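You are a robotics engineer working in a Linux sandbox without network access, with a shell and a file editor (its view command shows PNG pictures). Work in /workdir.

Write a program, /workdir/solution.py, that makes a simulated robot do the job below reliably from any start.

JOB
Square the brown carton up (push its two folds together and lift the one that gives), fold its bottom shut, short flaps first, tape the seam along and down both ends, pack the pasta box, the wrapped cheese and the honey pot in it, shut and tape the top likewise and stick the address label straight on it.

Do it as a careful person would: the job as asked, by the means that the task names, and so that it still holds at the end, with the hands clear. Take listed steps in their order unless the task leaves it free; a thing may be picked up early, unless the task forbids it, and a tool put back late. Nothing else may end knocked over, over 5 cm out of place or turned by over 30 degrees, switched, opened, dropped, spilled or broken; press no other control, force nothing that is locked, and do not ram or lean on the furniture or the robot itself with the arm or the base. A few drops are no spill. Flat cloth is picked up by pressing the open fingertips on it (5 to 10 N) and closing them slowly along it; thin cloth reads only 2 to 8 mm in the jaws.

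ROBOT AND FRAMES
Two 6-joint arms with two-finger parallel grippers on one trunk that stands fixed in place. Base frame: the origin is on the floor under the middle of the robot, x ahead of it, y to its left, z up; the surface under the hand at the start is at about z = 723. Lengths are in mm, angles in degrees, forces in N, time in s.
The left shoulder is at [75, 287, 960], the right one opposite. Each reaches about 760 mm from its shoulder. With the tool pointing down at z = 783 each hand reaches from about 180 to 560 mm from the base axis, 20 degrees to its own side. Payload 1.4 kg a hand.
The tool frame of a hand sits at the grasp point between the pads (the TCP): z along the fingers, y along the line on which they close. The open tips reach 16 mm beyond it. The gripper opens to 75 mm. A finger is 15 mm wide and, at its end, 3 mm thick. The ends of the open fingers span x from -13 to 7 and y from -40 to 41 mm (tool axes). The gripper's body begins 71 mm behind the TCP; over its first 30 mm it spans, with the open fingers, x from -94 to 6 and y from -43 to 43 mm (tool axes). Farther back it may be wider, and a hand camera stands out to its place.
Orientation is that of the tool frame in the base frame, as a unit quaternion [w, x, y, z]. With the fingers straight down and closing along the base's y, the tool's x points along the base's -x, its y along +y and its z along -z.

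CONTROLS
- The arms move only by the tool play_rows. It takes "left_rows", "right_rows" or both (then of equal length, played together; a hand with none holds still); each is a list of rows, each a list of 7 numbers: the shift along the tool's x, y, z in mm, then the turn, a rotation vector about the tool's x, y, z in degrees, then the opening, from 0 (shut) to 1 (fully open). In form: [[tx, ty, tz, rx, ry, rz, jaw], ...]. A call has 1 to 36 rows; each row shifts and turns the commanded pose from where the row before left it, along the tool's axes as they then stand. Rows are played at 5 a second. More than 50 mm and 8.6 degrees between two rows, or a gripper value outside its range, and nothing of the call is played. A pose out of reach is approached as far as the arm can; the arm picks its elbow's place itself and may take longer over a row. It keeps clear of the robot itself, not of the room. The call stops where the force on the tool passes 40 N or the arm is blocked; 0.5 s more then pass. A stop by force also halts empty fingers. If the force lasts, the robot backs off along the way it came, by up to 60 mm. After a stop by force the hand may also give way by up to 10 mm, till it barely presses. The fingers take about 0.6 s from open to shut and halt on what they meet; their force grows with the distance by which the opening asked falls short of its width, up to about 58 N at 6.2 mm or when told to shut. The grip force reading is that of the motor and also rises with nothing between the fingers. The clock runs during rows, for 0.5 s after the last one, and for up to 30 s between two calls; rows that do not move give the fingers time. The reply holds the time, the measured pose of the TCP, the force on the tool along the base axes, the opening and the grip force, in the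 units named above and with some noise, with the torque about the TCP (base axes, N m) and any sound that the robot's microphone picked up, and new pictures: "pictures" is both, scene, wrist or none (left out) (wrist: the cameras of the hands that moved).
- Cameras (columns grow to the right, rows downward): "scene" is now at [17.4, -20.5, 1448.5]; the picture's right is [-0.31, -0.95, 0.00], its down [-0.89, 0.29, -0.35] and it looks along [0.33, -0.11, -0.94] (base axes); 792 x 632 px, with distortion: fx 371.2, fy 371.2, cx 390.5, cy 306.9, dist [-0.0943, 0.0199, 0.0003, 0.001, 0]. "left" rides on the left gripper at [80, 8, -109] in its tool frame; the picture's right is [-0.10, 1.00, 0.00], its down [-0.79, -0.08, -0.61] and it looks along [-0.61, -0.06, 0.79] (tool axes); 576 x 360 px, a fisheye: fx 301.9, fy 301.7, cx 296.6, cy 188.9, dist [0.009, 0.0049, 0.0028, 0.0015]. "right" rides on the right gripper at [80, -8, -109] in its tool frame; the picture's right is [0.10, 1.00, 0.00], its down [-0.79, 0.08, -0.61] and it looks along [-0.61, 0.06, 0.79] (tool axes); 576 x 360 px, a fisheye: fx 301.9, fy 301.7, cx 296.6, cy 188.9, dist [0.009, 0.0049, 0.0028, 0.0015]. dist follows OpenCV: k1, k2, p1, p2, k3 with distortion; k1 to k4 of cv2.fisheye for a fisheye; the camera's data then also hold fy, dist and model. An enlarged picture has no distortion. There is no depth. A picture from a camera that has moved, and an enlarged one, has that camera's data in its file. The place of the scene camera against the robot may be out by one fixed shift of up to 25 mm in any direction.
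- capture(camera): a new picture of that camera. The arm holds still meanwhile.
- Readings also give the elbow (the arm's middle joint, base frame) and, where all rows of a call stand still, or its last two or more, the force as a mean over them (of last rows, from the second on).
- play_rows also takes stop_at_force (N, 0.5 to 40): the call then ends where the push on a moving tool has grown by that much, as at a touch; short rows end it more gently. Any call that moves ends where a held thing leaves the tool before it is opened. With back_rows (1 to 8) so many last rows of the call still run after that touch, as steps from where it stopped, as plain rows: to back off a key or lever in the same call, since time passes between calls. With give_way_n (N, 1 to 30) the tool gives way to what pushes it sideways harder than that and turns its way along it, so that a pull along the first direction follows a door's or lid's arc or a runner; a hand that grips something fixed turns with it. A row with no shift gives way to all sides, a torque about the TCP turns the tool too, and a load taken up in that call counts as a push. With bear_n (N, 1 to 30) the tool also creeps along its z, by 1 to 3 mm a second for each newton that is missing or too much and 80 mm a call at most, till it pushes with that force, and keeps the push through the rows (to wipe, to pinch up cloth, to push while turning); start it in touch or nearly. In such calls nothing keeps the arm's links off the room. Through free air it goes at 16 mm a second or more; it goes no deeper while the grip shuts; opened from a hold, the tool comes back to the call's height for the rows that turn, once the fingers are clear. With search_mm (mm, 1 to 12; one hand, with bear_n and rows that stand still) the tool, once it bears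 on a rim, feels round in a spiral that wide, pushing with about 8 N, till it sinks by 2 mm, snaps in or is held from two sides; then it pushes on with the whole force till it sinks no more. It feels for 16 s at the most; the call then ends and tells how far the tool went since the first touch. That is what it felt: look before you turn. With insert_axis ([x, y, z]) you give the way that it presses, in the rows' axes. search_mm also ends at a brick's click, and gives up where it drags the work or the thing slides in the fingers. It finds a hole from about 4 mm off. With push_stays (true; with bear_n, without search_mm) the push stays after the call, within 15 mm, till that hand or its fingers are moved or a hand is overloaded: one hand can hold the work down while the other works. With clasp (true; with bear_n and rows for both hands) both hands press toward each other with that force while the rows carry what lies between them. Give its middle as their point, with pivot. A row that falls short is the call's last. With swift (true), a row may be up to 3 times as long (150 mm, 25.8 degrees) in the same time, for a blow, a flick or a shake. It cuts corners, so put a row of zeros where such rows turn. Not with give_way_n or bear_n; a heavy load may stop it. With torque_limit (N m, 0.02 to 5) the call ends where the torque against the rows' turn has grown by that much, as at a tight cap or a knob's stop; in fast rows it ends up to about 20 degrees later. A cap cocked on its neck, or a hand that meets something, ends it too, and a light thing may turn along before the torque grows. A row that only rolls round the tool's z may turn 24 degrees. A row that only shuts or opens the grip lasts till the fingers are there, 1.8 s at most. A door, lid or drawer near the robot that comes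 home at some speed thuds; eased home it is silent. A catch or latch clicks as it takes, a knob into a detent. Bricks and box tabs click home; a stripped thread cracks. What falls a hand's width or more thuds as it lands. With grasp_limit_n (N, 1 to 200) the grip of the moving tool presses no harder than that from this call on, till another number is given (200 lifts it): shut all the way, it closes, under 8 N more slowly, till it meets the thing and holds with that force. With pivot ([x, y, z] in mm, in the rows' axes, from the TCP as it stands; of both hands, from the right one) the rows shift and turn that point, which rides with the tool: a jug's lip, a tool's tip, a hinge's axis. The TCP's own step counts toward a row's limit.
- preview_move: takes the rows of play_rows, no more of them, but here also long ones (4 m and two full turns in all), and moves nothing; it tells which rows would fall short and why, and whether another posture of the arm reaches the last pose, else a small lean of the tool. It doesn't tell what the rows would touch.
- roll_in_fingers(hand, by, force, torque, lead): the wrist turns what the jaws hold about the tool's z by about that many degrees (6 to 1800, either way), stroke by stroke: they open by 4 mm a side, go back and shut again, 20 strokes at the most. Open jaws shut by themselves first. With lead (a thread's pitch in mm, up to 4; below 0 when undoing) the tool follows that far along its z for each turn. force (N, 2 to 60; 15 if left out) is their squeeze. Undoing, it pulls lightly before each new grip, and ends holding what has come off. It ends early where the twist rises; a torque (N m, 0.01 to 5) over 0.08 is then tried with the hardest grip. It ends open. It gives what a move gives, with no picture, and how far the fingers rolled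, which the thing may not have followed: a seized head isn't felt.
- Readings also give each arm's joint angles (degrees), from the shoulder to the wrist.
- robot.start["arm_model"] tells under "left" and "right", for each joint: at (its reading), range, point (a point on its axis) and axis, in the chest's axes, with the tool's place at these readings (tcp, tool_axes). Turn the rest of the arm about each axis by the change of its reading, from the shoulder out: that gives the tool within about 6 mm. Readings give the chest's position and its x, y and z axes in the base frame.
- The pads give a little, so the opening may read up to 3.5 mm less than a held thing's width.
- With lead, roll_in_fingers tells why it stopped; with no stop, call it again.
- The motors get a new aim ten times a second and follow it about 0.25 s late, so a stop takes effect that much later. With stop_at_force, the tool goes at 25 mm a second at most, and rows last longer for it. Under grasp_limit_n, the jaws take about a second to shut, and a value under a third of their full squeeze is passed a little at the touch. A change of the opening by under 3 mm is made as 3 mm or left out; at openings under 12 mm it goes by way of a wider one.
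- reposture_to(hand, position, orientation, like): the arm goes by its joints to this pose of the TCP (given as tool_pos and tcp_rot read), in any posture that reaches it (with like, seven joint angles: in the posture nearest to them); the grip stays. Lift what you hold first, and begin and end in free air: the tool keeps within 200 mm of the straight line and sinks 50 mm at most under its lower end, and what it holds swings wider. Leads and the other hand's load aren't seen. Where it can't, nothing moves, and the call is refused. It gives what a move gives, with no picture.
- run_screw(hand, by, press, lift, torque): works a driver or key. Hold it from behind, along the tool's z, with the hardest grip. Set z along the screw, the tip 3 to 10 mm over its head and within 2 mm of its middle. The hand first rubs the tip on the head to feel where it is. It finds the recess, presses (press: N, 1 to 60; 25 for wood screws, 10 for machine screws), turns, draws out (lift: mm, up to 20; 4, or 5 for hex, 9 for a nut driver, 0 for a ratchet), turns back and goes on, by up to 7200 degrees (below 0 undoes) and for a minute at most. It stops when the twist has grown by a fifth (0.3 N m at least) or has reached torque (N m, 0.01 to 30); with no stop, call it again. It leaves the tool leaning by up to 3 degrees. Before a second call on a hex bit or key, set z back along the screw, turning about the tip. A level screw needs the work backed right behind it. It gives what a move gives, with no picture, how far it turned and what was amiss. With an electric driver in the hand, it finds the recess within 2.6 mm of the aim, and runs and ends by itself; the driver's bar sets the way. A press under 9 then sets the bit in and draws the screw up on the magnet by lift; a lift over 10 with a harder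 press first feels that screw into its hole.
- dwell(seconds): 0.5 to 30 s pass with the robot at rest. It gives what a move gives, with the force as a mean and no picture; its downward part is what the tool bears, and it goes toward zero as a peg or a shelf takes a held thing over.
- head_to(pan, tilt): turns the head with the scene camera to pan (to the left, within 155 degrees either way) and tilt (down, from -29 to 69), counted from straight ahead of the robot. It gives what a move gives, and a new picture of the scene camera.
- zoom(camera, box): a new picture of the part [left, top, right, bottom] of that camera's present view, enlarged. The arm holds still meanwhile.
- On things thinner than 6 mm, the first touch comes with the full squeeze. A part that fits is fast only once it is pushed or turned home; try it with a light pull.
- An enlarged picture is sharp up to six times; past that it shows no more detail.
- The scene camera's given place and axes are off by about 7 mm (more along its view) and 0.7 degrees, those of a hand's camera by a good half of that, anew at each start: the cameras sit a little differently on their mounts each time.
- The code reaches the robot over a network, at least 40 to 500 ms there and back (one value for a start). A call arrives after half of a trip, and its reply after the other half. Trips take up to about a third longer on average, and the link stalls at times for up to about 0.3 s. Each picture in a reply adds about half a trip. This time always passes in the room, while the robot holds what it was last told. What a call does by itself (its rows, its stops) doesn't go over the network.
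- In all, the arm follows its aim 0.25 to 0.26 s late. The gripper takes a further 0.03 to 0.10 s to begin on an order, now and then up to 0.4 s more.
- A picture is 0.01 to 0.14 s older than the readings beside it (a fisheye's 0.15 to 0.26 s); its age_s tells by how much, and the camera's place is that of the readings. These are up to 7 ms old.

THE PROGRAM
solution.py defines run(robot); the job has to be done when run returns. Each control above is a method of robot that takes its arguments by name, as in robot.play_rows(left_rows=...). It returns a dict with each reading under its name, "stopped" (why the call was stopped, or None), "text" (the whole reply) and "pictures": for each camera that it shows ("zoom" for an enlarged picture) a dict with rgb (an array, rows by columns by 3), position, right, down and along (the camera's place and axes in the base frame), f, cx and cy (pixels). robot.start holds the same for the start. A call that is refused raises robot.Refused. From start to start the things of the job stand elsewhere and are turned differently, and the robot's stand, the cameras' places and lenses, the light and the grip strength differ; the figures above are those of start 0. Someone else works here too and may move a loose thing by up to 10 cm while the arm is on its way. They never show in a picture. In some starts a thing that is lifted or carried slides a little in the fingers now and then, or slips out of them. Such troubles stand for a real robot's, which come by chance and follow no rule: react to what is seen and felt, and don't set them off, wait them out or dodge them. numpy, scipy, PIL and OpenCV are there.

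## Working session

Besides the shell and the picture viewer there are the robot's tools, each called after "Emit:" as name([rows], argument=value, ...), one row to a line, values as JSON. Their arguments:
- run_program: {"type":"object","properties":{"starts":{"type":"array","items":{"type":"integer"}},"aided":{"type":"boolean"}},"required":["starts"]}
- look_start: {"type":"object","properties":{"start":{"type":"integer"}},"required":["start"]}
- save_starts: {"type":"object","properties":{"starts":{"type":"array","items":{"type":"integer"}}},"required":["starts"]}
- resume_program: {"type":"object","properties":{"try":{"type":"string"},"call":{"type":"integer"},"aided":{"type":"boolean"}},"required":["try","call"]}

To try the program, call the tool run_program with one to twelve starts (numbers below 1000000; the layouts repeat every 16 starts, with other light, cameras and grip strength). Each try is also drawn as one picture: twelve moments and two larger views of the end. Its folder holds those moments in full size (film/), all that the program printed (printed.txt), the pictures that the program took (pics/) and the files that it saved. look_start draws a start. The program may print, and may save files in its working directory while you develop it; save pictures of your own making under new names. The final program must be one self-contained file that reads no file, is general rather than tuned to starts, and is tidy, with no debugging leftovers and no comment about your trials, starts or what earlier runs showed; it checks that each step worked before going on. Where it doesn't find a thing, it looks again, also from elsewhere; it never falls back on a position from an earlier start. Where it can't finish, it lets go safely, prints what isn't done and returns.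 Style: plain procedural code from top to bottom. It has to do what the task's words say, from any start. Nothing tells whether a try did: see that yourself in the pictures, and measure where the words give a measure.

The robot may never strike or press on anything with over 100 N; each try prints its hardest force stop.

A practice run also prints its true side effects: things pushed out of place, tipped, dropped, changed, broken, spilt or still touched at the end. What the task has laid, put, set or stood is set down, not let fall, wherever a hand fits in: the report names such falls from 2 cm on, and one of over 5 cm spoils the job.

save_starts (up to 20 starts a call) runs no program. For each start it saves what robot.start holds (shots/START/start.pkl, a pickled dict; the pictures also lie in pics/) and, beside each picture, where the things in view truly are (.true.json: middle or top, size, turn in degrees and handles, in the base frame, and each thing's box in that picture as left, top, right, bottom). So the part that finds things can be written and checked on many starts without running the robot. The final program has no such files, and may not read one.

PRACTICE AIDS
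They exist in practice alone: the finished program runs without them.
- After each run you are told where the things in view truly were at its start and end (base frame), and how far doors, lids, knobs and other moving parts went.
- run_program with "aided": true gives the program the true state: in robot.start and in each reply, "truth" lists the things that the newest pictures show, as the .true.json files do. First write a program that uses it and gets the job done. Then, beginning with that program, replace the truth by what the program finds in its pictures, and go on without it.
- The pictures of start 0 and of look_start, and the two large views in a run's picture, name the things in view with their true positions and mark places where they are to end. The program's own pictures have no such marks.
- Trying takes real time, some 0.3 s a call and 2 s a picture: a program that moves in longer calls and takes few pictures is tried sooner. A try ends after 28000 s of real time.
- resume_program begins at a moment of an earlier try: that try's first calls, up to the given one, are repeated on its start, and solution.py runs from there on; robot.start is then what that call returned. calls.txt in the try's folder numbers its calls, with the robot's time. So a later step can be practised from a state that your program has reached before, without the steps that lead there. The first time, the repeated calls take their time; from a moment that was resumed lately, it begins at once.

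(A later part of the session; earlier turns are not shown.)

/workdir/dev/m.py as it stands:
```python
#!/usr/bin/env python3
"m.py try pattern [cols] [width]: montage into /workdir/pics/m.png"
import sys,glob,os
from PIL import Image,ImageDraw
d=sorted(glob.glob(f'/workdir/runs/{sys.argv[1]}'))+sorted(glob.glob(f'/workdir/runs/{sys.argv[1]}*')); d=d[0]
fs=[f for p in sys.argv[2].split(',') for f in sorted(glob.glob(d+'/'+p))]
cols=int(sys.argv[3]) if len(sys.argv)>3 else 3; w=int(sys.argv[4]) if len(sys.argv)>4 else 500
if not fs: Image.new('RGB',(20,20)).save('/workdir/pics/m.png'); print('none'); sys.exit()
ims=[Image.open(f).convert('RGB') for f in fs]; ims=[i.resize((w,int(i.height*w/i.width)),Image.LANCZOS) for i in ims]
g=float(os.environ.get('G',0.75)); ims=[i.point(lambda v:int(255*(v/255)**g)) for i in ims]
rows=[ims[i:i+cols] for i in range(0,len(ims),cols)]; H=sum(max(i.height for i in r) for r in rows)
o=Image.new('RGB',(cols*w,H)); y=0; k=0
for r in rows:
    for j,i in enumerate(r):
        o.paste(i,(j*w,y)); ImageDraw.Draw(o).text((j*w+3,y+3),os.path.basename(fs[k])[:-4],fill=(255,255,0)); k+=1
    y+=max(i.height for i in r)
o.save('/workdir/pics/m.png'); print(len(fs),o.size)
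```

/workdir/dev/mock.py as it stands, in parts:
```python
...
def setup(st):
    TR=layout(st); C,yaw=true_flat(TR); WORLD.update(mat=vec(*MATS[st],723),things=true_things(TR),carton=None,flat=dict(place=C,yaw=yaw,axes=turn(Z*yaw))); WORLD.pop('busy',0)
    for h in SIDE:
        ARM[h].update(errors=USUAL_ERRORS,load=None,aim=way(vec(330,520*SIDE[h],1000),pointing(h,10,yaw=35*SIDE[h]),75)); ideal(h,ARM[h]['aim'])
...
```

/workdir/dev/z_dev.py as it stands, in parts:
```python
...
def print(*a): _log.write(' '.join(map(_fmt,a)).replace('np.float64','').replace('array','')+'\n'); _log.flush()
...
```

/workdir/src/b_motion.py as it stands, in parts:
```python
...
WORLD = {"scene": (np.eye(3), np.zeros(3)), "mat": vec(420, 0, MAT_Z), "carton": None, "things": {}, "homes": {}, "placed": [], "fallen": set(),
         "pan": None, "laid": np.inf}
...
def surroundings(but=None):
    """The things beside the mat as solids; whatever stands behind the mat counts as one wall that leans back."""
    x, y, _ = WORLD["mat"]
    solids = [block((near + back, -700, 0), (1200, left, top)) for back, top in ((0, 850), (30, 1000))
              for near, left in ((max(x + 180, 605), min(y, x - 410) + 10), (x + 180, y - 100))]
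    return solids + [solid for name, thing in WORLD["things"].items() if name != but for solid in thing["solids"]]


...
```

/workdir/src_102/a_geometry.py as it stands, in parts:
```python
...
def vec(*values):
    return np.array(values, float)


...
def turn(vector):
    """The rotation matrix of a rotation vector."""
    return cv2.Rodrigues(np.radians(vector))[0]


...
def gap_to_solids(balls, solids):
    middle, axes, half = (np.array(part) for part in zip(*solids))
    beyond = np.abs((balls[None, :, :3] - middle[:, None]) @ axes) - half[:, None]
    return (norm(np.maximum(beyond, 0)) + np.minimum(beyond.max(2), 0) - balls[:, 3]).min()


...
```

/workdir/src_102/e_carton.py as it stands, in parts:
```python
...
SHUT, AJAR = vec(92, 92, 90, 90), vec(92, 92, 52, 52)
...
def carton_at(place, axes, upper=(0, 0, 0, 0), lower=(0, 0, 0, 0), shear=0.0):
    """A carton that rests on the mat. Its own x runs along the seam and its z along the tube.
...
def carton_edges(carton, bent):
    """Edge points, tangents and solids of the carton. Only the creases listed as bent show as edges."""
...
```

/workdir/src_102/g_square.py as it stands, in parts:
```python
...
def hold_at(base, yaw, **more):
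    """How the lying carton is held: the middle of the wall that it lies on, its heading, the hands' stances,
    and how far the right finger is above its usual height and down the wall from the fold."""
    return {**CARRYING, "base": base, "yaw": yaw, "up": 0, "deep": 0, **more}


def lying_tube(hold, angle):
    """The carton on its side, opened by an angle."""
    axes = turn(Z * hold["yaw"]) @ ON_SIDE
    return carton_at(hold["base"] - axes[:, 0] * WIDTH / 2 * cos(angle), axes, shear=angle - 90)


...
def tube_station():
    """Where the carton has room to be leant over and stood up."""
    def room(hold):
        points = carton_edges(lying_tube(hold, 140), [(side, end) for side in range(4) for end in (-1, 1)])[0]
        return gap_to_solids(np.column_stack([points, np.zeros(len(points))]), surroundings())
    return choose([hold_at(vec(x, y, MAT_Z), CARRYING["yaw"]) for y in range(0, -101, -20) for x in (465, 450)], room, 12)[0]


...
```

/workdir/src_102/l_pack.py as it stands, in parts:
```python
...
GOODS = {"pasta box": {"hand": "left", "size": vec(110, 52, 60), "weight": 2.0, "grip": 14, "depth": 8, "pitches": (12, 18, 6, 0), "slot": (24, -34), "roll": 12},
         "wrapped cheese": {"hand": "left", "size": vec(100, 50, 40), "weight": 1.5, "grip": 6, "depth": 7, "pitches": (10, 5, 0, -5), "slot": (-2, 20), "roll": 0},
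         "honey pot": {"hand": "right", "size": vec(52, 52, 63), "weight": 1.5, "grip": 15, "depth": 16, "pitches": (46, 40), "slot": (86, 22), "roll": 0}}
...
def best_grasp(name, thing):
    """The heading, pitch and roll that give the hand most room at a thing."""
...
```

```bash
cd /workdir && cat > dev/n48.py <<'E'
exec(open('/workdir/dev/mock.py').read())
for st in range(16):
    setup(st); WORLD['carton']=carton_at(vec(410,20),turn(Z*10),(0,0,-28,-28),SHUT)
    o=[]
    for n in GOODS:
        t=WORLD['things'][n]; c,w=best_grasp(n,t); o.append('%s (%.0f,%.0f) y%.0f: %s %.1f'%(n[:5],*t['place'][:2],t['yaw'],np.round(c).astype(int),w)); WORLD['things'].pop(n)
    l=WORLD['things']['label']
    print(st,' | '.join(o),'| label',l['place'][:2].round(),round(l['yaw']))
E
python3 dev/n48.py; grep -n "grasp\|grip" runs/102_start13/log.txt | cut -c1-150 | head; grep -h "  grasp\|  grip" runs/10[12]_start*/log.txt | cut -c1-60 | paste - - | head -50
```

```text
0 pasta (340,210) y-87: [-87  18   0] 7.6 | wrapp (230,200) y-147: [ 33  -5 -16] -0.0 | honey (317,-559) y-86: [ 0 46  0] 31.6 | label [480. 200.] 0
1 pasta (466,378) y-25: [-25  12   0] 41.2 | wrapp (313,285) y-74: [-74  10   0] 35.9 | honey (277,-519) y102: [ 0 46  0] 17.3 | label [634. 184.] 3
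2 pasta (483,317) y14: [14 12  0] 32.1 | wrapp (380,429) y-72: [-72  10   0] 24.6 | honey (539,-402) y1: [ 0 46  0] 8.5 | label [729. 291.] 11
3 pasta (571,416) y106: [106  12   8] 22.7 | wrapp (368,443) y52: [52 10  0] 50.8 | honey (415,-389) y-172: [ 0 46  0] 17.5 | label [760. 306.] 6
4 pasta (370,260) y-82: [-82  12   0] 24.6 | wrapp (320,405) y-13: [-13  10   0] 16.6 | honey (408,-543) y-33: [ 0 46  0] 32.0 | label [562. 274.] 20
5 pasta (386,386) y-60: [-60  12   0] 27.7 | wrapp (281,316) y-72: [-72  10   0] 28.2 | honey (280,-481) y53: [ 0 46  0] 8.2 | label [569. 312.] 9
6 pasta (402,379) y109: [-71  12   0] 14.6 | wrapp (277,313) y-92: [88 10  0] 27.2 | honey (313,-483) y83: [ 0 46  0] 10.5 | label [539. 347.] -23
7 pasta (403,271) y16: [16 12  0] 31.0 | wrapp (271,322) y-164: [16 -5  0] 9.0 | honey (339,-452) y59: [15 46  0] 19.9 | label [564. 333.] -22
8 pasta (392,477) y-6: [-6 12  0] 42.5 | wrapp (414,325) y-175: [ 5 10  0] 43.2 | honey (376,-453) y50: [15 46  0] 23.7 | label [630. 350.] 0
9 pasta (534,461) y21: [21 12  0] 9.9 | wrapp (392,469) y20: [20 10  0] 48.9 | honey (387,-392) y-165: [-15  46   0] 5.8 | label [647. 389.] -4
10 pasta (517,396) y133: [-47  12   0] 28.2 | wrapp (321,364) y144: [-36  10   0] 27.2 | honey (398,-456) y46: [ 0 46  0] 11.0 | label [665. 279.] -22
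11 pasta (380,426) y135: [-45  12   0] 15.8 | wrapp (404,553) y29: [29 10  0] 22.4 | honey (355,-373) y-99: [30 46  0] 9.4 | label [521. 421.] -25
12 pasta (507,426) y89: [89 12  0] 24.9 | wrapp (390,324) y-136: [44 10  0] 50.2 | honey (480,-476) y-87: [ 0 46  0] 34.6 | label [664. 313.] -5
13 pasta (471,286) y88: [-92   0 -16] 1.6 | wrapp (341,289) y23: [23 10  0] 27.5 | honey (375,-431) y39: [15 46  0] 13.7 | label [580. 300.] 0
14 pasta (424,338) y160: [-20  12   0] 15.8 | wrapp (283,407) y38: [38  5  0] 8.7 | honey (325,-448) y-25: [15 46  0] 14.8 | label [530. 300.] 0
15 pasta (294,333) y56: [56 12  0] 21.0 | wrapp (317,467) y-90: [90 10  0] 49.0 | honey (435,-445) y113: [ 0 46  0] 27.7 | label [511. 359.] 8
112:  grasp pasta box -93.1 0 -16 1.3
115:  grip #320 57.3 [-0. -1. -1.] 13.3 | [407.  28. 776.] yaw 16 wall 90 B 98 99 91 91 T 0 0 -28 -28
117:  grasp pasta box 266.7 0 -16 0.6
120:  grip #338 22.8 [26. -0.  9.] 10.6 | [407.  28. 776.] yaw 16 wall 90 B 98 99 91 91 T 0 0 -28 -28
122:  grasp pasta box -96.9 18 -8 -10.4
131:  grasp pasta box -96.9 18 -8 -10.4
140:  grasp pasta box -96.9 18 -8 -10.4
149:  grasp pasta box -96.8 18 -8 -10.4
  grasp pasta box -47.6 12 0 22.3	  grip #357 51.3 [ 1. -1.  1.] 9.7 | [400.  29. 776.] yaw 13
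  grasp wrapped cheese -36.5 10 0 31.1	  grip #401 49.9 [ 1.  0. -1.] 9.7 | [400.  29. 776.] yaw 13
  grasp honey pot 0 46 0 9.6	  grip #437 51.3 [ 1. -0.  0.] 15.0 | [400.  29. 776.] yaw 1
  grasp pasta box -82.2 12 0 35.6	  grip #347 51.0 [ 0.  1. -2.] 14.5 | [397. -16. 776.] yaw 9
  grasp wrapped cheese -12.8 10 0 19.4	  grip #386 50.1 [ 1.  1. -1.] 6.5 | [397. -16. 776.] yaw 9 
  grasp honey pot 0 46 0 33.0	  grip #419 51.6 [-0. -0.  1.] 17.0 | [397. -16. 776.] yaw 9
  grasp pasta box -5.7 12 0 42.2	  grip #320 51.0 [-0. -1. -1.] 12.3 | [414.  34. 776.] yaw 1
  grasp wrapped cheese 4.8 10 0 42.8	  grip #359 50.0 [-0.  1. -1.] 9.9 | [414.  34. 776.] yaw 14
  grasp honey pot 15 46 0 20.0	  grip #395 51.7 [ 1. -1. -0.] 14.1 | [414.  34. 776.] yaw 1
  grasp pasta box 88.4 12 0 23.6	  grip #361 51.2 [ 1.  0. -2.] 12.7 | [426.  28. 776.] yaw 1
  grasp wrapped cheese 43.8 10 0 49.6	  grip #404 49.9 [-0.  0. -1.] 8.2 | [426.  27. 776.] yaw 14
  grasp honey pot 0 46 0 35.1	  grasp honey pot 0 46 0 22.0
  grasp honey pot 0 46 0 22.0	  grip #454 51.5 [ 2. -2.  0.] 16.1 | [426.  27. 776.] yaw 1
  grasp pasta box -93.1 0 -16 1.3	  grip #320 57.3 [-0. -1. -1.] 13.3 | [407.  28. 776.] yaw 1
  grasp pasta box 266.7 0 -16 0.6	  grip #338 22.8 [26. -0.  9.] 10.6 | [407.  28. 776.] yaw 1
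  grasp pasta box -96.9 18 -8 -10.4	  grasp pasta box -96.9 18 -8 -10.4
  grasp pasta box -96.9 18 -8 -10.4	  grasp pasta box -96.8 18 -8 -10.4
  grasp pasta box -20.3 12 0 15.9	  grip #353 51.1 [ 1. -0. -1.] 14.1 | [408.  27. 776.] yaw 1
  grasp wrapped cheese 37.7 10 0 9.7	  grip #394 50.1 [-2. -0. -0.] 6.1 | [408.  27. 776.] yaw 15
  grasp honey pot 15 46 0 19.3	  grasp honey pot 0 46 0 26.2
  grip #435 51.5 [ 0. -0.  1.] 17.4 | [408.  27. 776.] yaw 1	  grasp pasta box 57.0 12 0 31.4
  grip #343 51.2 [0. 1. 1.] 13.3 | [402.  26. 776.] yaw 18 w	  grasp wrapped cheese 89.5 10 0 48.4
  grip #386 49.9 [-1. -0. -1.] 5.5 | [402.  26. 776.] yaw 17	  grasp honey pot 0 46 0 28.5
  grip #421 51.4 [ 2. -1.  1.] 16.0 | [402.  26. 776.] yaw 1	  grasp pasta box -24.6 12 0 38.9
  grip #496 51.3 [ 1. -0.  1.] 14.0 | [394. -19. 776.] yaw 1	  grasp wrapped cheese -73.7 10 0 38.0
  grip #540 50.0 [ 0.  0. -1.] 6.2 | [394. -20. 776.] yaw 10	  grasp honey pot 0 46 0 17.0
  grip #577 51.3 [ 0. -0. -1.] 17.1 | [394. -20. 776.] yaw 1	  grasp pasta box 14.7 12 0 32.0
  grip #347 51.0 [-0.  1. -1.] 13.3 | [422.  30. 776.] yaw 1	  grasp wrapped cheese -71.7 10 0 26.9
  grip #391 49.9 [ 0. -1. -0.] 5.7 | [422.  30. 776.] yaw 14	  grasp honey pot 0 46 0 9.5
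  grip #426 51.6 [ 1. -0.  1.] 15.7 | [422.  30. 776.] yaw 1	  grasp pasta box 18.1 12 0 17.3
  grip #364 51.1 [0. 1. 0.] 14.1 | [408.  34. 776.] yaw 13 w	  grasp wrapped cheese 15.4 -5 0 7.6
  grip #405 49.9 [ 1.  0. -1.] 5.8 | [408.  34. 776.] yaw 13	  grasp honey pot 15 46 0 22.3
  grip #440 51.1 [ 1.  0. -0.] 15.7 | [408.  34. 776.] yaw 1	  grasp pasta box 104.6 12 8 17.7
  grip #347 53.8 [ 0. -0. -1.] 13.3 | [426.  29. 776.] yaw 1	  grasp wrapped cheese 51.1 10 0 48.2
  grip #386 49.9 [ 1. -0. -1.] 6.2 | [426.  29. 776.] yaw 18	  grasp honey pot 0 46 0 17.0
  grip #424 51.2 [ 1. -1. -0.] 16.8 | [426.  29. 776.] yaw 1	  grasp pasta box -60.0 12 0 27.6
  grip #410 51.2 [ 0. -1. -0.] 12.0 | [404.  32. 776.] yaw 1	  grasp wrapped cheese -72.7 10 0 28.5
  grip #454 50.1 [-1. -1. -1.] 5.5 | [404.  33. 776.] yaw 13	  grasp honey pot 0 46 0 8.9
  grip #489 51.6 [ 1. -0.  0.] 14.6 | [404.  33. 776.] yaw 1	  grasp pasta box 20.6 12 0 9.6
  grip #350 51.1 [ 1.  1. -0.] 14.1 | [420.  36. 776.] yaw 1	  grasp wrapped cheese 20.1 10 0 50.7
  grip #391 49.9 [2. 0. 1.] 5.7 | [420.  36. 776.] yaw 13 wa	  grasp honey pot -15 46 0 5.4
  grip #428 51.4 [ 1. -0.  0.] 16.2 | [420.  36. 776.] yaw 1	
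```

```bash
cd /workdir && ls -d runs/*_start0 runs/*_start16 runs/*_start32 2>/dev/null | tail -12; grep -H -A3 "grasp wrapped" runs/*_start0/log.txt | cut -c1-170 | tail -30; cut -c1-200 runs/102_start0/log.txt | sed -n 8,50p
```

```text
runs/004_start0
runs/005_start0
runs/064_start0
runs/073_start0
runs/075_start0
runs/078_start0
runs/079_start0
runs/094_start0
runs/102_start0
  saw wrapped 1 [231. 200.] 32 err [ 1. -0.] -1 0.49 0.85 82
  saw label 1 [484. 198.] 0 err [ 4. -2.] -0 0.62 0.84 105
  saw honey p 1 [ 317. -562.] 0 err [ 0. -3.] 0 0.67 0.54 52
  saw tape gu 1 [ 267. -440.] 0 err [ 2. -3.] -0 0.84 0.88 118
MARK survey 63 t 125 17:36
  flat [ 358.1 -118. ] -0.2 0.91 1.00 158
  folds -25 {'left': (([10., 15.,  0.]), 8), 'right': (([20., 15.,  0.]), 8)}
  flat [ 358.1 -117.9] -0.2 0.92 0.93 150
  sq #76 -0.5 2 7 [-5.  4. -3.] [-4. 13. -0.] 399.2 [-3. -0.  2.] | [ 356. -108.  730.] yaw 89 wall 2 B 0 -0 0 0 T 0 -0 0 0
  sq #78 -0.5 2 29 [-4. -0. -2.] [-8. 18. -0.] 389.6 [ -0. -19.   2.] | [ 356. -108.  730.] yaw 89 wall 2 B 0 -0 0 0 T 0 -0 0 0
  sq #80 -0.5 10 29 [-4. -0. -2.] [-8. 19. -1.] 388.0 [  1. -26.  -1.] | [ 356. -107.  740.] yaw 89 wall 10 B 0 -0 0 0 T 0 -0 0 0
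  sq #82 -0.5 27 12 [-5.  3. -3.] [-5. 13. -2.] 388.0 [  0. -10.  -3.] | [ 356. -101.  762.] yaw 89 wall 26 B 0 -0 0 0 T 0 -0 0 0
  open #84 [-5.  3. -3.] [-5.  9. -3.] [-3. -8. -1.] | [357. -47. 806.] yaw 88 wall 79 B 0 -0 0 0 T 0 -0 0 0
  TEXT 85 stopped in row 13 (right hand): the force on the tool passed its limit at 40 N (the readings are from after the stop); the commanded pose is now the measured on
RETRY square_up 85 stopped in row 13 (right hand): the force on the tool passed its limit at 40 N (the readings are from after th
  fail #86 | [400. -64. 806.] yaw 78 wall 83 B 0 -0 0 0 T 0 -0 0 0
Trouble while square_up: stopped in row 13 (right hand): the force on the tool passed its limit at 40 N (the readings are from after the stop); the commanded pose is now the measured one.
  carton #96 [ 363. -147.  794.] yaw -12 sh -33 [ 1.  6. 16. -0.] 0.26 0.39 c1.00 | [ 386. -123.  765.] yaw 78 wall 28 B 0 -0 0 0 T 0 -0 0 0
RETRY square_up 96 the carton is not as it should be
  fail #97 | [ 386. -123.  765.] yaw 78 wall 28 B 0 -0 0 0 T 0 -0 0 0
Trouble while square_up: the carton is not as it should be.
  carton #103 [355.  46. 848.] yaw -89 sh -0 [46. 43. -7. 26.] 0.26 0.38 c1.00 | [ 386. -123.  765.] yaw 78 wall 28 B 0 -0 0 0 T 0 -0 0 0
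RETRY square_up 103 the carton is not as it should be
  fail #104 | [ 386. -123.  765.] yaw 78 wall 28 B 0 -0 0 0 T 0 -0 0 0
Trouble while square_up: the carton is not as it should be.
  carton #110 [ 362. -148.  795.] yaw -12 sh -32 [ 1.  3. 16. -0.] 0.28 0.34 c1.00 | [ 386. -123.  765.] yaw 78 wall 28 B 0 -0 0 0 T 0 -0 0 0
RETRY square_up 110 the carton is not as it should be
  fail #111 | [ 386. -123.  765.] yaw 78 wall 28 B 0 -0 0 0 T 0 -0 0 0
Trouble while square_up: the carton is not as it should be.
FAILED square_up 114
```

```bash
cd /workdir && ls runs/102_start0/*.jpg | head -20; python3 dev/m.py 102_start0 "s0[5-9]*.jpg" 3 500; cat dev/z_dev.py | cut -c1-260 | head -80
```

```text
runs/102_start0/s087_fail.jpg
runs/102_start0/s096_carton.jpg
runs/102_start0/s098_fail.jpg
runs/102_start0/s103_carton.jpg
runs/102_start0/s105_fail.jpg
runs/102_start0/s110_carton.jpg
runs/102_start0/s112_fail.jpg
3 (1500, 398)

# ================================================================ dev hooks
import pickle, time, traceback
np.set_printoptions(precision=1,suppress=True,linewidth=220)
_log=open('log.txt','w')
def _fmt(x): return '%.1f'%x if isinstance(x,(float,np.floating)) else str(x)
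def print(*a): _log.write(' '.join(map(_fmt,a)).replace('np.float64','').replace('array','')+'\n'); _log.flush()
TRUTH={}; NCALL=[0]; SHOTS=[0]
_call=call
def call(name,**k):
    try: r=_call(name,**k)
    except Trouble as e: print('  REFUSED',NCALL[0],str(e)[:200]); raise
    NCALL[0]+=1
    for e in r.get('truth') or []: TRUTH[e['name'].replace('brown carton ','')]=e
    t=[l for l in r['text'].split('\n') if not l.startswith(('clock','stops so','left_','right_','chest','head','pictures','left joints','right joints','truth','heard: rip'))]
    if name=='play_rows' and t and 'as much as was asked' not in t[0]: print('  TEXT',NCALL[0],' | '.join(t)[:160])
    return r
def T(n,k='centre'): return vec(*TRUTH[n][k])
def refresh(): call('capture',camera='scene')
def angles():
    g=lambda k:f"{TRUTH[k]['now']:.0f}" if k in TRUTH else '?'
    return 'wall '+g('left wall')+' B '+' '.join(g(f'{a} bottom flap') for a in('left','right','front','back'))+' T '+' '.join(g(f'{a} top flap') for a in('left','right','front','back'))
def true_carton():
    try:
        P=[T(f'{k} {e} flap','pivot') for k in('front','back') for e in('bottom','top')]; a=T('front bottom flap','axis')
        return '%s yaw %.0f'%(np.mean(P,0).round(),wrapped(heading(a),180))
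    except KeyError: return '?'
def tell(tag,*a):
    if TRUTH: refresh()
    print(' ',tag,'#%d'%NCALL[0],*a,'|',true_carton(),angles())
def force(h): return vec(*LINK['reading'][h+'_ft_force']).round()
def off(h): return (where(h,aim(h)['at'])-aim(h)['place']).round()
def save(name,pic,pts=None,solids=()):
    im=(255*(np.clip(np.exp(pic['light'])-12,0,255)/255)**0.8).astype(np.uint8)[:,:,::-1].copy()
    if pts is not None:
        for u,v in project(pic,pts[in_view(pic,pts,solids)]): cv2.circle(im,(int(u*8),int(v*8)),9,(0,255,255),-1,cv2.LINE_AA,3)
    cv2.imwrite('s%03d_%s.jpg'%(NCALL[0],name.replace(' ','')),im)
def shot(name,place=None,half=260):
    save(name,scene_picture(place if place is not None else WORLD['carton']['middle'] if WORLD['carton'] else WORLD['mat'],half))
def stash(name,**d):
    if 'picture' in d: d['picture']={k:v for k,v in d['picture'].items() if k not in('light','slopes')}
    pickle.dump(dict(d,truth=dict(TRUTH),call=NCALL[0]),open('d%03d_%s.pkl'%(NCALL[0],name.replace(' ','')),'wb'))
def mark(name):
    call('dwell',seconds=0.5)
    W={k:({a:b for a,b in v.items() if a not in('light','slopes')} if k=='view' else v) for k,v in WORLD.items()}
    pickle.dump(dict(ARM=ARM,WORLD=W,heard=LINK['heard'],T=TRUTH,n=NCALL[0],name=name,clock=LINK['reading']['clock']),open(f'mark_{name}.pkl','wb'))
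    print('MARK',name,NCALL[0],'t',round(LINK['reading']['clock']),time.strftime('%H:%M'))
def run(robot):
    begin(robot); steps=[s for s in STEPS]
    names=[s[1].__name__ for s in steps]; names[5]='tape_bottom'; names[9]='tape_top'; first=0
    if STATES:
        seen={e['name'].replace('brown carton ',''):e for e in robot.start.get('truth') or []}
        STATE=min(STATES,key=lambda s:abs(s['clock']-robot.start['clock'])+sum(norm(vec(*e['centre'])-vec(*s['T'][n]['centre'])) for n,e in seen.items() if 'centre' in e and 'centre' in s['T'].get(n,{})))
        print('FROM',STATE['name'],STATE['n'])
        for h in SIDE: ARM[h].update(STATE['ARM'][h])
        WORLD.update(STATE['WORLD']); LINK['heard']=STATE['heard']; TRUTH.update(STATE['T']); NCALL[0]=STATE['n']
        if STATE['name'] in names: first=names.index(STATE['name'])+1
    todo=[(n,globals()[n]) for n in PLAN] if PLAN else list(zip(names,[s[1] for s in steps]))[first:]
    try:
        for name,step in todo:
            if not carry_out(name,step): print('FAILED',name,NCALL[0]); break
            mark(name)
            if name==LAST: break
        else: print('END')
    except Exception: print('CRASH',traceback.format_exc()[-700:])
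    if not KEEP_HEAD: call('head_to',pan=150,tilt=0)
NAMES={'tape gun':'red tape gun','label':'address label'}
def seen_thing(name,t,n=1):
    e=TRUTH.get(NAMES.get(name,name)); d='?'
    if e: d='%s %.0f'%((t['place']-vec(*(e['handles'][0] if 'gun' in name else e['centre'])))[:2].round(),wrapped(t['yaw']-e['yaw']-(90 if name=='label' else 0),180)*(name!='honey pot'))
    print('  saw',name[:7],n,t['place'][:2].round(),round(t['yaw']),'err',d,'%.2f %.2f'%(t['share'],t['colour']),t['count'])
def seen_carton(picture,guess,c,near,far,shear,flaps):
    e=carton_edges(c,bent_creases(c)); save('carton',picture,e[0],e[2]); stash('carton',picture=picture,guess=guess,found=c,shear=shear,flaps=flaps)
    print('  carton #%d'%NCALL[0],c['middle'].round(),'yaw %.0f sh %.0f'%(yaw_of(c),c['shear']),c['upper'].round(),'%.2f %.2f c%.2f'%(near['share'],far['share'],credit(picture,{**c,'share':1})),'|',true_carton(),angles())
def true_grasp():
    if 'red tape gun' not in TRUTH: return ''
    refresh(); e=TRUTH['red tape gun']; p,R=pose_of('right'); a,b=vec(*e['handles'][0]),vec(*e['centre'])
    return 'true',R.T@(a-p),R.T@(b-a)
def in_carton(name):
    try:
```

View /workdir/pics/m.png

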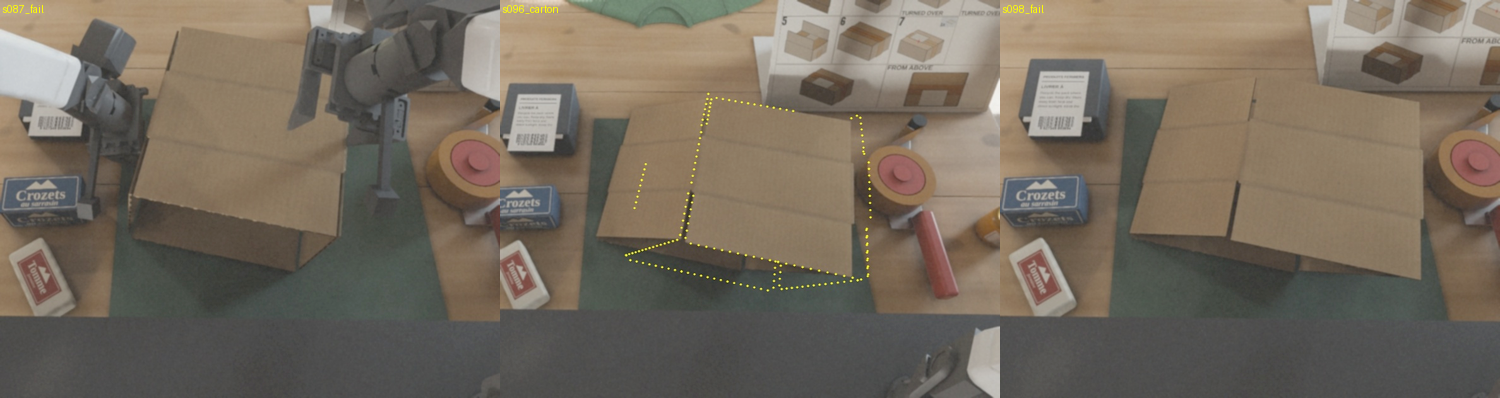

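```bash
cd /workdir && ls runs/102_start0 runs/102_start0/film | head -50; sed -n 84,88p runs/102_start0/calls.txt | cut -c1-300; for r in 073 075 078 079 094; do echo $r; grep -h "carried\|TEXT\|MARK\|folds" runs/${r}_start0/log.txt | cut -c1-170 | head -12; done
```

```text
runs/102_start0:
calls.txt
d096_carton.pkl
d103_carton.pkl
d110_carton.pkl
film
film.png
log.txt
mark_calibrate.pkl
mark_survey.pkl
pics
printed.txt
s087_fail.jpg
s096_carton.jpg
s098_fail.jpg
s103_carton.jpg
s105_fail.jpg
s110_carton.jpg
s112_fail.jpg
solution.py

runs/102_start0/film:
00_0s.png
01_19s.png
02_42s.png
03_60s.png
04_85s.png
05_114s.png
06_147s.png
07_153s.png
08_165s.png
09_213s.png
10_284s.png
11_291s.png
84 161.8 s capture
85 164.9 s play_rows
86 165.0 s capture
87 165.1 s zoom
88 166.7 s play_rows
073
MARK calibrate 52 t 113
MARK survey 63 t 122
  folds -40 {'left': (30, 6), 'right': (10, 8)}
  folds 40 {'left': (20, 4), 'right': (30, 7)}
  TEXT 85 stopped in row 8 (left hand): the force on the tool passed its limit at 46 N (the readings are from after the stop); the commanded pose is now the measured one
  TEXT 86 stopped in row 3 (left hand): the force on the tool passed its limit at 48 N (the readings are from after the stop); the commanded pose is now the measured one
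075
MARK calibrate 52 t 114
MARK survey 63 t 123
  folds -25 {'left': (([10., 15.,  0.]), 8), 'right': (([20., 15.,  0.]), 8)}
  TEXT 80 stopped in row 20 (right hand): the force on the tool passed its limit at 40 N (the readings are from after the stop); the commanded pose is now the measured on
078
MARK calibrate 52 t 114
MARK survey 63 t 123
  folds -25 {'left': (([10., 15.,  0.]), 8), 'right': (([20., 15.,  0.]), 8)}
  carried #85 [450. -60. 723.] [-4. -4.  3.] [8. 9. 0.] [-7. -6.  7.] -7.9 261.1 | [435. -64. 813.] yaw 67 wall 87 B 0 -0 0 0 T 0 2 5 -0
MARK square_up 97 t 201
  carried #106 2.9 [2. 0. 0.] | [424. -30. 879.] yaw -90 wall 84 B 0 0 0 -2 T -0 1 1 0
MARK stand_up 112 t 244
  TEXT 117 stopped in row 19 (right hand): the force on the tool passed its limit at 52 N (the readings are from after the stop); the commanded pose is now the measured o
079
  TEXT 129 stopped in row 2 (right hand): the force on the tool passed its limit at 45 N (the readings are from after the stop); the commanded pose is now the measured on
094
MARK calibrate 52 t 115
MARK survey 63 t 125
  folds -25 {'left': (([10., 15.,  0.]), 8), 'right': (([20., 15.,  0.]), 8)}
  carried #86 [450. -60. 723.] [ -1. -20.   7.] [-5. 30.  5.] [-9. -1.  6.] -13.2 227.8 | [459. -78. 815.] yaw 76 wall 104 B 0 -0 0 0 T 0 0 5 0
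MARK square_up 98 t 205
  carried #108 2.9 [1. 1. 1.] | [462. -51. 852.] yaw -90 wall 90 B -0 0 0 -2 T -0 0 1 0
MARK stand_up 114 t 251
MARK fold_bottom 187 t 459
  TEXT 284 heard: snap
  TEXT 361 heard: snap
  TEXT 438 heard: snap
MARK tape_bottom 454 t 862
```

```bash
cd /workdir && cat src/h_turn.py; cat > dev/n49.py <<'E'
exec(open('/workdir/dev/mock.py').read())
def room(hold,a):
    points = carton_edges(lying_tube(hold, a), [(side, end) for side in range(4) for end in (-1, 1)])[0]
    return gap_to_solids(np.column_stack([points, np.zeros(len(points))]), surroundings())
for st in range(16):
    setup(st); h=tube_station(); print(st,h['base'][:2],'%.0f %.0f'%(room(h,80),room(h,140)),end=' | ')
print()
setup(0)
for yaw in (-10,-5,0):
  for x in (465,450,435,420):
    print(yaw,x,*['%d:%.0f/%.0f/%.0f'%(y,*[room(hold_at(vec(x,y,723),yaw),a) for a in (80,132,142)]) for y in range(0,-81,-10)])
E
python3 dev/n49.py
```

```text
# ---------------------------------------------------------------- turning the carton

PINCH = vec(3, 0, 16)


def flap_grip(hand, carton, flap, offset, slant):
    """A pinch on a flap, in the carton's own frame. The fingers come slanting from the hand's side, their roots clear of its edge."""
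    middle, own, half = boards(carton)[flap]
    out, along, _ = own.T
    inward = along * np.sign(-SIDE[hand] * along[1])
    axes = frame(inward * sin(slant) - out * cos(slant), np.cross(out, inward))
    place = middle + out * (half[0] - np.clip(86 * cos(slant) - 13, 19, 28)) + inward * offset
    return carton["axes"].T @ (place - carton["middle"]), carton["axes"].T @ axes


def gripping(carton, grip, up=0, jaw=0):
    return way(carton["middle"] + carton["axes"] @ grip[0] + Z * up, carton["axes"] @ grip[1], jaw, PINCH)


def drawn_back(point, distance, up=0, **changes):
    return shifted(point, Z * up - point["axes"][:, 2] * distance, **changes)


def camera_room(hand, carton, point):
    """How far the hand's camera stays from the carton."""
    camera = carried(hand_balls(hand, 0)[:3], point["place"] - point["axes"] @ point["at"], point["axes"])
    return gap_to_solids(camera, boards(carton).values())


def tumble_ways(carton, flap, place, yaw, hand, offset, slant, dip):
    """Way points for standing a lying carton on its far end: to reach its flap, to pinch it, to carry it and to leave it."""
    grip, middle = flap_grip(hand, carton, flap, offset, slant), carton["middle"]
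    old_yaw = heading(boards(carton)[flap][1][:, 0]) + 180
    ahead, across = turn(Z * old_yaw)[:, :2].T
    edge = vec(*middle[:2], MAT_Z) + ahead * max(ahead @ (m - middle) + np.abs(ahead @ a) @ half for m, a, half in boards(carton).values())

    def tilted(angle):
        return moved(carton, edge + turn(across * angle) @ (middle - edge), turn(across * angle))

    dipped = gripping(tilted(dip), grip)["axes"]
    pinch = [{**gripping(tilted(dip * part), grip, jaw=jaw), "axes": dipped} for part, jaw in ((0, 50), (0.5, 20), (0.7, 0))]
    poses = [moved(carton, tilted(dip)["middle"] + (place - tilted(dip)["middle"]) * min(1, 1.3 * t),
                   turn(Z * wrapped(yaw - old_yaw) * t) @ turn(across * (dip + (90 - dip) * t))) for t in np.linspace(0, 1, 6)]
    carry, end = [gripping(pose, grip, 30) for pose in poses], gripping(poses[-1], grip)
    leave = [{**end, "jaw": 30}, drawn_back(end, 25, 40, jaw=30), drawn_back(end, 60, 45, jaw=30)]
    return [drawn_back(pinch[0], 75), pinch[0]], pinch[1:], carry + [end], leave


def plan_tumble(carton, flap, place, yaw):
    """The hand and the way points that suit a tumble best; nothing if the flap is out of reach."""
    def worth(choice):
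        ways = sum(tumble_ways(carton, flap, place, yaw, *choice), [])
        held = gripping(carton, flap_grip(choice[0], carton, flap, *choice[1:3]))
        return min(ease(choice[0], ways, surroundings()), camera_room(choice[0], carton, held))

    edge, leans = boards(carton)[flap][2][1] - 117, ((60, 15), (60, 25), (65, 15), (65, 25), (60, 35), (65, 35), (70, 25), (70, 35))
    choice, value = choose([(hand, offset - edge, slant, dip) for slant, dip in leans for offset in (-10, -35, -60) for hand in SIDE], worth, 3.5)
    #D print('  tumble', choice, round(value))
    return (choice[0], *tumble_ways(carton, flap, place, yaw, *choice)) if value >= 0 else None


def tumble(hand, reach, pinch, carry, leave):
    """Takes the lying carton by the flap at its upper near edge and stands it on its far end."""
    travel(hand, reach[0])
    if has_moved(WORLD["carton"]):
        return
    settle(hand, within=2)
    move({hand: reach[1:]}, mm=12)
    move({hand: pinch}, mm=6, deg=3, grasp_limit_n=30, rest=0.6)
    #D tell('pinch', read_gap(hand), off(hand)); shot('pinch', where(hand), 130)
    if not 0.8 < read_gap(hand) < 9:
        return move({hand: pinch[::-1] + reach[::-1]}, mm=8)
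    move({hand: carry[:-1]}, mm=15, deg=4, rest=0.6)
    settle(hand, within=3)
    #D tell('carried', read_gap(hand), off(hand))
    move({hand: carry[-1:]}, mm=5, rest=0.4)
    move({hand: leave[:1]}, rest=0.6)
    move({hand: leave[1:]}, mm=15)


def stand_on_far_end(place, yaw):
    """Stands the lying carton up, with its seam at the heading if that can be done in one go."""
    carton = WORLD["carton"]
    side = max(range(4), key=lambda side: wall(carton, side)[0][2])
    across = 90 * (side in (LEFT, RIGHT))
    yaw = yaw if abs(yaw - across) < 30 else across
    plan = plan_tumble(carton, (side, -1), place, yaw - across)
    if plan:
        tumble(*plan)
        look_at_carton(flipped(carton, place, yaw), shear=4, or_else=[carton], anyhow=True)
    elif across and abs(yaw_of(carton)) < 35:
        lean_tube(carry_tube(take_tube(carton)), 96)
    else:
        raise Trouble("the carton's flap is out of reach")


def true_up():
    """Twists the standing carton square by its short flaps."""
    def holding(hand, pitch, shear, up, jaw):
        middle, own, half = boards(carton)[FAR if hand == "left" else NEAR, 1]
        return way(middle + own[:, 0] * (half[0] - 28) + Z * up, pointing(hand, pitch, yaw=yaw_of(carton) - 90 - shear), jaw, PINCH)

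    def move_both(*steps, **options):
        move({hand: [holding(hand, pitch, *step) for step in steps] for hand in SIDE}, **options)

    beyond = 0
    for _ in range(4):
        carton = WORLD["carton"]
        shear = carton["shear"]
        if abs(shear) < 2.5 or carton["upper"].max() > 25:
            return
        beyond -= 0.5 * shear
        pitch = choose((14, 20, 26, 32), lambda pitch: min(ease(hand, [holding(hand, pitch, shear, 55, 40)]) for hand in SIDE), 4)[0]
        for hand in SIDE:
            travel(hand, holding(hand, pitch, shear, 55, 40), rest=0)
        if not has_moved(carton):
            settle(*SIDE, within=2)
            move_both((shear, 0, 40), mm=12, rest=0.4)
            move_both((shear, 0, 0), grasp_limit_n=30, rest=0.8)
            move_both((shear, 7, 0), (beyond, 7, 0), mm=4, deg=2, rest=3)
            #D tell('twist', beyond, read_gap('left'), read_gap('right'), off('left'), off('right'))
            move_both((0, 7, 0), (0, 0, 0), mm=4, deg=2, rest=0.4)
            move_both((0, 0, 30), rest=0.6)
            move_both((0, 55, 30), mm=14)
        look_at_carton({**carton, "shear": shear / 2}, shear=4)


def swing_round(place, yaw):
    """Lifts the standing carton by a long flap and sets it down at a place, with its seam at a heading."""
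    carton = WORLD["carton"]
    poses = [moved(carton, carton["middle"] + (place - carton["middle"]) * t, turn(Z * 1.04 * (yaw - yaw_of(carton)) * t)) for t in np.linspace(0, 1, 6)]

    def ways(offset, slant):
        grip = flap_grip("right", carton, (RIGHT, 1), offset, slant)
        first, last = gripping(carton, grip, jaw=40), gripping(poses[-1], grip, jaw=30)
        return [drawn_back(first, 50, 35), first], [gripping(pose, grip, 20) for pose in poses], [last, drawn_back(last, 50, 45)]

    choice, value = choose([(offset, slant) for slant in (60, 50, 40) for offset in (-10, -35)], lambda c: ease("right", sum(ways(*c), [])))
    #D print('  swing', choice, round(value))
    reach, carry, leave = ways(*choice)
    travel("right", reach[0])
    if not has_moved(carton):
        settle("right", within=2)
        move({"right": reach[1:]}, mm=14)
        move({"right": [aim("right", jaw=0)]}, grasp_limit_n=30, rest=0.6)
        #D tell('pinch', read_gap('right'), off('right'))
        if 0.8 < read_gap("right") < 9:
            move({"right": carry}, mm=15, deg=4, rest=0.6)
            settle("right", within=2)
            move({"right": [{**leave[0], "jaw": 0}]}, mm=5, rest=0.4)
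            WORLD["carton"] = poses[-1]
        move({"right": [aim("right", jaw=30)]}, rest=0.6)
        move({"right": [drawn_back(aim("right"), 50, 45)]}, mm=15)
    look_at_carton(or_else=[carton], anyhow=True)


0 [450. -60.] -7 5 | 1 [450. -80.] 17 16 | 2 [465.   0.] 80 54 | 3 [465.   0.] 41 55 | 4 [465. -20.] 13 12 | 5 [450.   0.] 22 22 | 6 [450.   0.] 22 22 | 7 [450.   0.] 22 16 | 8 [465.   0.] 57 70 | 9 [465.   0.] 16 29 | 10 [465.   0.] 42 32 | 11 [450.   0.] 10 10 | 12 [465.   0.] 91 50 | 13 [465.   0.] 42 25 | 14 [450.   0.] 22 22 | 15 [450.   0.] 18 18 | 
-10 465 0:12/-15/-23 -10:22/-9/-18 -20:21/-6/-16 -30:17/-2/-11 -40:8/-2/-6 -50:2/1/-6 -60:-7/9/-5 -70:-15/7/1 -80:-24/-3/-2
-10 450 0:15/-16/-24 -10:24/-11/-18 -20:31/-7/-16 -30:21/-2/-11 -40:12/6/-5 -50:2/11/-1 -60:-7/14/1 -70:-12/7/7 -80:-13/-3/-2
-10 435 0:14/-17/-24 -10:24/-11/-18 -20:31/-8/-16 -30:21/-2/-11 -40:12/5/-5 -50:5/10/-1 -60:3/18/1 -70:1/8/8 -80:1/-0/1
-10 420 0:13/-15/-24 -10:23/-9/-18 -20:33/-6/-16 -30:29/-2/-11 -40:23/4/-5 -50:19/10/-2 -60:18/18/1 -70:16/17/8 -80:11/11/11
-5 465 0:15/-18/-26 -10:17/-15/-24 -20:16/-7/-18 -30:15/-2/-12 -40:14/1/-10 -50:5/9/-5 -60:-4/12/1 -70:-9/11/4 -80:-15/6/7
-5 450 0:17/-18/-26 -10:27/-15/-24 -20:31/-7/-18 -30:26/-2/-12 -40:17/1/-10 -50:8/9/-5 -60:1/16/1 -70:-7/16/4 -80:-15/6/7
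-5 435 0:18/-18/-26 -10:28/-15/-24 -20:38/-7/-18 -30:30/-2/-12 -40:20/1/-10 -50:11/9/-5 -60:1/16/1 -70:-7/16/4 -80:-10/6/7
-5 420 0:19/-18/-26 -10:29/-15/-24 -20:39/-7/-18 -30:30/-2/-12 -40:21/1/-10 -50:12/9/-5 -60:6/16/1 -70:5/18/4 -80:4/9/9
0 465 0:8/-22/-30 -10:8/-15/-24 -20:8/-10/-19 -30:8/-7/-17 -40:8/1/-11 -50:8/6/-5 -60:5/8/-3 -70:-5/8/1 -80:-15/8/8
0 450 0:17/-22/-30 -10:24/-15/-24 -20:24/-10/-19 -30:24/-7/-17 -40:24/1/-11 -50:15/6/-5 -60:5/12/-3 -70:-4/20/1 -80:-8/16/8
0 435 0:17/-22/-30 -10:27/-15/-24 -20:37/-10/-19 -30:37/-7/-17 -40:27/1/-11 -50:18/6/-5 -60:10/12/-3 -70:2/20/1 -80:-7/16/8
0 420 0:17/-20/-20 -10:27/-15/-20 -20:37/-10/-19 -30:40/-7/-17 -40:31/1/-11 -50:21/6/-5 -60:12/12/-3 -70:2/20/1 -80:-7/16/8
```

```bash
cd /workdir && sed -n '/MARK survey/,/MARK square_up/p' runs/102_start17/log.txt | cut -c1-150 | sed 's/B 0.*//; s/B -0.*//'; for d in runs/10[0-2]_start*; do echo -n "$(basename $d): "; sed -n '/MARK survey/,/MARK square_up/p' $d/log.txt | grep -c " 2 7 "; done | tr '\n' ' '
```

```text
MARK survey 63 t 128 17:35
  flat [ 381.2 -106.9] 19.4 0.87 0.66 158
  folds 40 {'left': (([10., 25.,  0.]), 25), 'right': (([10., 15.,  0.]), 3)}
  flat [366.2 -87.8] 26.8 0.83 0.43 158
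  folds 10 {'left': (([-10.,  25.,   0.]), 17), 'right': (([10., 15.,  0.]), 8)}
  flat [366.1 -87.6] 26.8 0.83 0.41 152
  sq #83 -0.5 2 7 [-3.  3.  0.] [-8.  8. -1.] 400.8 [ 9. -6. -3.] | [356. -84. 730.] yaw -64 wall 2 
  TEXT 84 stopped in row 8 (left hand): the force on the tool passed its limit at 40 N (the readings are from after the stop); the commanded pose is n
RETRY square_up 84 stopped in row 8 (left hand): the force on the tool passed its limit at 40 N (the readings are from after the 
  fail #85 | [357. -88. 730.] yaw -64 wall 2 
Trouble while square_up: stopped in row 8 (left hand): the force on the tool passed its limit at 40 N (the readings are from after the stop); the comm
  flat [365.2 -87.8] 25.2 0.83 0.48 158
  folds 10 {'left': (([ 0., 25.,  0.]), 8), 'right': (([ 0., 15.,  0.]), 9)}
  flat [365.2 -87.8] 25.2 0.82 0.40 149
  sq #108 -0.5 2 7 [-5.  4. -1.] [-9. 10. -2.] 401.5 [-2. -4. -0.] | [355. -82. 730.] yaw -64 wall 2 
  sq #110 -0.5 2 29 [-2.  2.  1.] [-21.  14.  -3.] 388.8 [ 15. -22.  -2.] | [351. -82. 730.] yaw -66 wall 2 
  sq #112 -0.5 10 29 [-2.  2.  1.] [-20.  13.  -6.] 388.8 [ 11. -22.  -3.] | [350. -82. 738.] yaw -66 wall 2 
  sq #114 -0.5 27 12 [-5.  4. -1.] [-2.  4. -5.] 397.8 [  5. -10.  -2.] | [356. -78. 762.] yaw -64 wall 2 
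  sq #116 -0.5 8 5 [-5.  5. -1.] [-12.   6.   0.] 403.1 [-7. -2.  2.] | [353. -82. 740.] yaw -65 wall 2 
  flat [364.  -86.2] 23.6 0.80 0.42 147
  folds 10 {'left': (([ 0., 25.,  0.]), 9), 'right': (([ 0., 15.,  0.]), 7)}
  flat [364. -86.] 23.6 0.81 0.40 148
  sq #130 -2 2 7 [-5.  4. -1.] [-11.   8.  -1.] 401.4 [ 5. -6. -4.] | [352. -82. 730.] yaw -67 wall 2 
  sq #132 -2 2 29 [-2.  1.  0.] [-19.  14.  -0.] 389.5 [  4. -22.   0.] | [350. -81. 730.] yaw -68 wall 2 
  sq #134 -2 10 29 [-2.  1.  0.] [-20.  12.  -3.] 389.4 [ 14. -22.  -2.] | [349. -81. 740.] yaw -68 wall 2 
  sq #136 -2 27 12 [-5.  3. -1.] [-1.  4. -4.] 397.9 [  5. -11.  -2.] | [354. -76. 762.] yaw -66 wall 2 
  sq #138 -2 8 5 [-5.  4. -1.] [-9.  7.  3.] 402.9 [-1. -1.  2.] | [353. -81. 741.] yaw -67 wall 2 
  flat [363.7 -84.6] 21.9 0.83 0.38 147
  folds 25 {'left': (([ 0., 25.,  0.]), 18), 'right': (([ 0., 15.,  0.]), 10)}
  flat [363.7 -84.6] 21.9 0.82 0.47 150
  sq #153 -3.5 2 7 [ 3.  1. -0.] [-4.  6. -1.] 400.5 [ 5. -5. -2.] | [356. -85. 730.] yaw -68 wall 2 
  sq #155 -3.5 2 29 [ 6. -3.  2.] [-10.  12.  -1.] 388.7 [  7. -24.   1.] | [354. -85. 730.] yaw -68 wall 2 
  sq #157 -3.5 10 29 [ 6. -2.  2.] [-11.  10.  -5.] 388.7 [ 11. -24.  -3.] | [354. -85. 738.] yaw -69 wall 2 
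  sq #159 -3.5 27 12 [ 4.  2. -1.] [-0.  1. -3.] 396.7 [ 12. -11.  -0.] | [355. -80. 762.] yaw -68 wall 2 
  sq #161 -3.5 8 5 [ 3.  3. -1.] [-7.  4.  1.] 402.1 [ 2. -1.  1.] | [354. -84. 739.] yaw -69 wall 2 
  flat [362.9 -83.3] 21.4 0.82 0.43 149
  folds 25 {'left': (([ 0., 25.,  0.]), 18), 'right': (([ 0., 15.,  0.]), 10)}
  flat [362.7 -83.2] 21.4 0.81 0.48 150
  sq #175 -5 2 7 [-4.  3. -1.] [-8. 10. -0.] 400.5 [10. -3. -3.] | [352. -80. 730.] yaw -69 wall 2 
  sq #177 -5 2 29 [-2.  1. -0.] [-18.  15.   1.] 389.1 [  2. -21.   1.] | [348. -78. 730.] yaw -70 wall 2 
  sq #179 -5 10 29 [-2.  1. -0.] [-17.  15.  -3.] 388.2 [  9. -25.  -3.] | [348. -78. 740.] yaw -70 wall 2 
  sq #181 -5 27 12 [-4.  3. -1.] [ 0.  5. -2.] 396.6 [  3. -10.  -1.] | [354. -74. 763.] yaw -68 wall 2 
  sq #183 -5 8 5 [-4.  3. -1.] [-7.  8.  3.] 401.9 [-1. -1.  2.] | [352. -79. 740.] yaw -69 wall 2 
  flat [362.3 -81.4] 20.2 0.82 0.45 150
  folds 25 {'left': (([10., 25.,  0.]), 8), 'right': (([ 0., 15.,  0.]), 8)}
  flat [362.4 -81.3] 20.2 0.81 0.43 150
  sq #197 -1.2 2 7 [-7.  5. -1.] [-11.  11.  -3.] 401.3 [ 9. -4. -3.] | [351. -74. 730.] yaw -70 wall 2 
  TEXT 198 stopped in row 6 (left hand): the force on the tool passed its limit at 42 N (the readings are from after the stop); the commanded pose is 
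RETRY square_up 198 stopped in row 6 (left hand): the force on the tool passed its limit at 42 N (the readings are from after the 
  fail #199 | [351. -74. 730.] yaw -70 wall 2 
Trouble while square_up: stopped in row 6 (left hand): the force on the tool passed its limit at 42 N (the readings are from after the stop); the comm
  flat [361.1 -75.5] 19.7 0.82 0.58 158
  folds -40 {'left': (([-10.,  25.,   0.]), 8), 'right': (([30., 15.,  0.]), 7)}
  flat [361.  -75.4] 19.7 0.83 0.59 150
  TEXT 213 left hand out of reach, approached as far as the arm can: row 2 (row 2: the arm would meet the robot's body; short by 5.0 mm and 1.0 degree
  TEXT 214 left hand out of reach, approached as far as the arm can: row 1 (row 1: the arm would meet the robot's body; short by 10.0 mm and 2.0 degre
  TEXT 215 left hand out of reach, approached as far as the arm can: row 1 (row 1: the arm would meet the robot's body; short by 10.0 mm and 2.0 degre
  TEXT 216 left hand out of reach, approached as far as the arm can: row 1 (row 1: the arm would meet the robot's body; short by 10.0 mm and 2.0 degre
  TEXT 217 left hand out of reach, approached as far as the arm can: row 1 (row 1: the arm would meet the robot's body; short by 10.0 mm and 2.0 degre
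  TEXT 218 left hand out of reach, approached as far as the arm can: row 1 (row 1: the arm would meet the robot's body; short by 11.0 mm and 2.0 degre
  TEXT 221 left hand out of reach, approached as far as the arm can: row 1 (row 1: the arm would meet the robot's body; short by 10.0 mm and 2.0 degre
  sq #223 -0.5 2 7 [-1.  1.  1.] [-3.  7. -1.] 402.1 [ 5. -8. -2.] | [353. -74. 730.] yaw -71 wall 2 
  sq #225 -0.5 2 29 [ 2. -1.  2.] [-13.  12.  -4.] 390.2 [  6. -21.   5.] | [352. -74. 730.] yaw -71 wall 2 
  sq #227 -0.5 10 29 [ 2. -1.  2.] [-14.  12.  -6.] 388.9 [ 10. -25.  -1.] | [350. -73. 739.] yaw -71 wall 9 
  sq #229 -0.5 27 12 [-1.  1.  1.] [-6.  7. -3.] 389.4 [  6. -11.   0.] | [350. -67. 762.] yaw -71 wall 26 
  open #231 [-1.  1.  1.] [-7. 17.  0.] [ 4. -3.  2.] | [330.  -8. 808.] yaw -70 wall 86 
  carried #233 [450. -80. 723.] [ -2. -24.  12.] [ 9. 22.  1.] [-7. -1.  3.] -9.2 229.3 | [ 482. -103.  818.] yaw 81 wall 101 
  alone #237 [ 5. 24.  0.] [-4.  1. 10.] | [ 481. -108.  806.] yaw 82 wall 91 
  leant #240 132 [ 0.  2. -6.] [-0.  4. 13.] | [488. -55. 783.] yaw 82 wall 135 
  carton #244 [ 485. -121.  807.] yaw -8 sh -5 [-1.  2. -1.  0.] 0.73 0.73 c1.00 | [ 479. -120.  806.] yaw 82 wall 83 
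  carried #249 [450. -80. 723.] [ -2. -21.   7.] [ 0. 21. -0.] [ 8. -3. -2.] -11.2 231.9 | [ 452. -100.  806.] yaw 82 wall 104 
  alone #253 [-4. 21. -6.] [ 3. -0. -0.] | [ 438. -107.  806.] yaw 78 wall 99 
  leant #256 138.0 [-20. -23.  -2.] [-2. -8. 26.] | [448. -61. 783.] yaw 78 wall 135 
  carton #260 [453. -98. 807.] yaw -10 sh 3 [-1. -2. -1.  0.] 0.71 0.71 c1.00 | [ 446. -100.  806.] yaw 80 wall 93 
MARK square_up 261 t 487 17:43
100_start5: 0 101_start1: 1 101_start10: 2 101_start11: 7 101_start2: 10 101_start4: 2 101_start6: 1 101_start7: 1 101_start8: 1 102_start0: 1 102_start12: 1 102_start13: 1 102_start14: 2 102_start15: 2 102_start17: 7 102_start2: 2 102_start23: 2 102_start27: 1 102_start3: 2 102_start5: 1 102_start9: 2 
```

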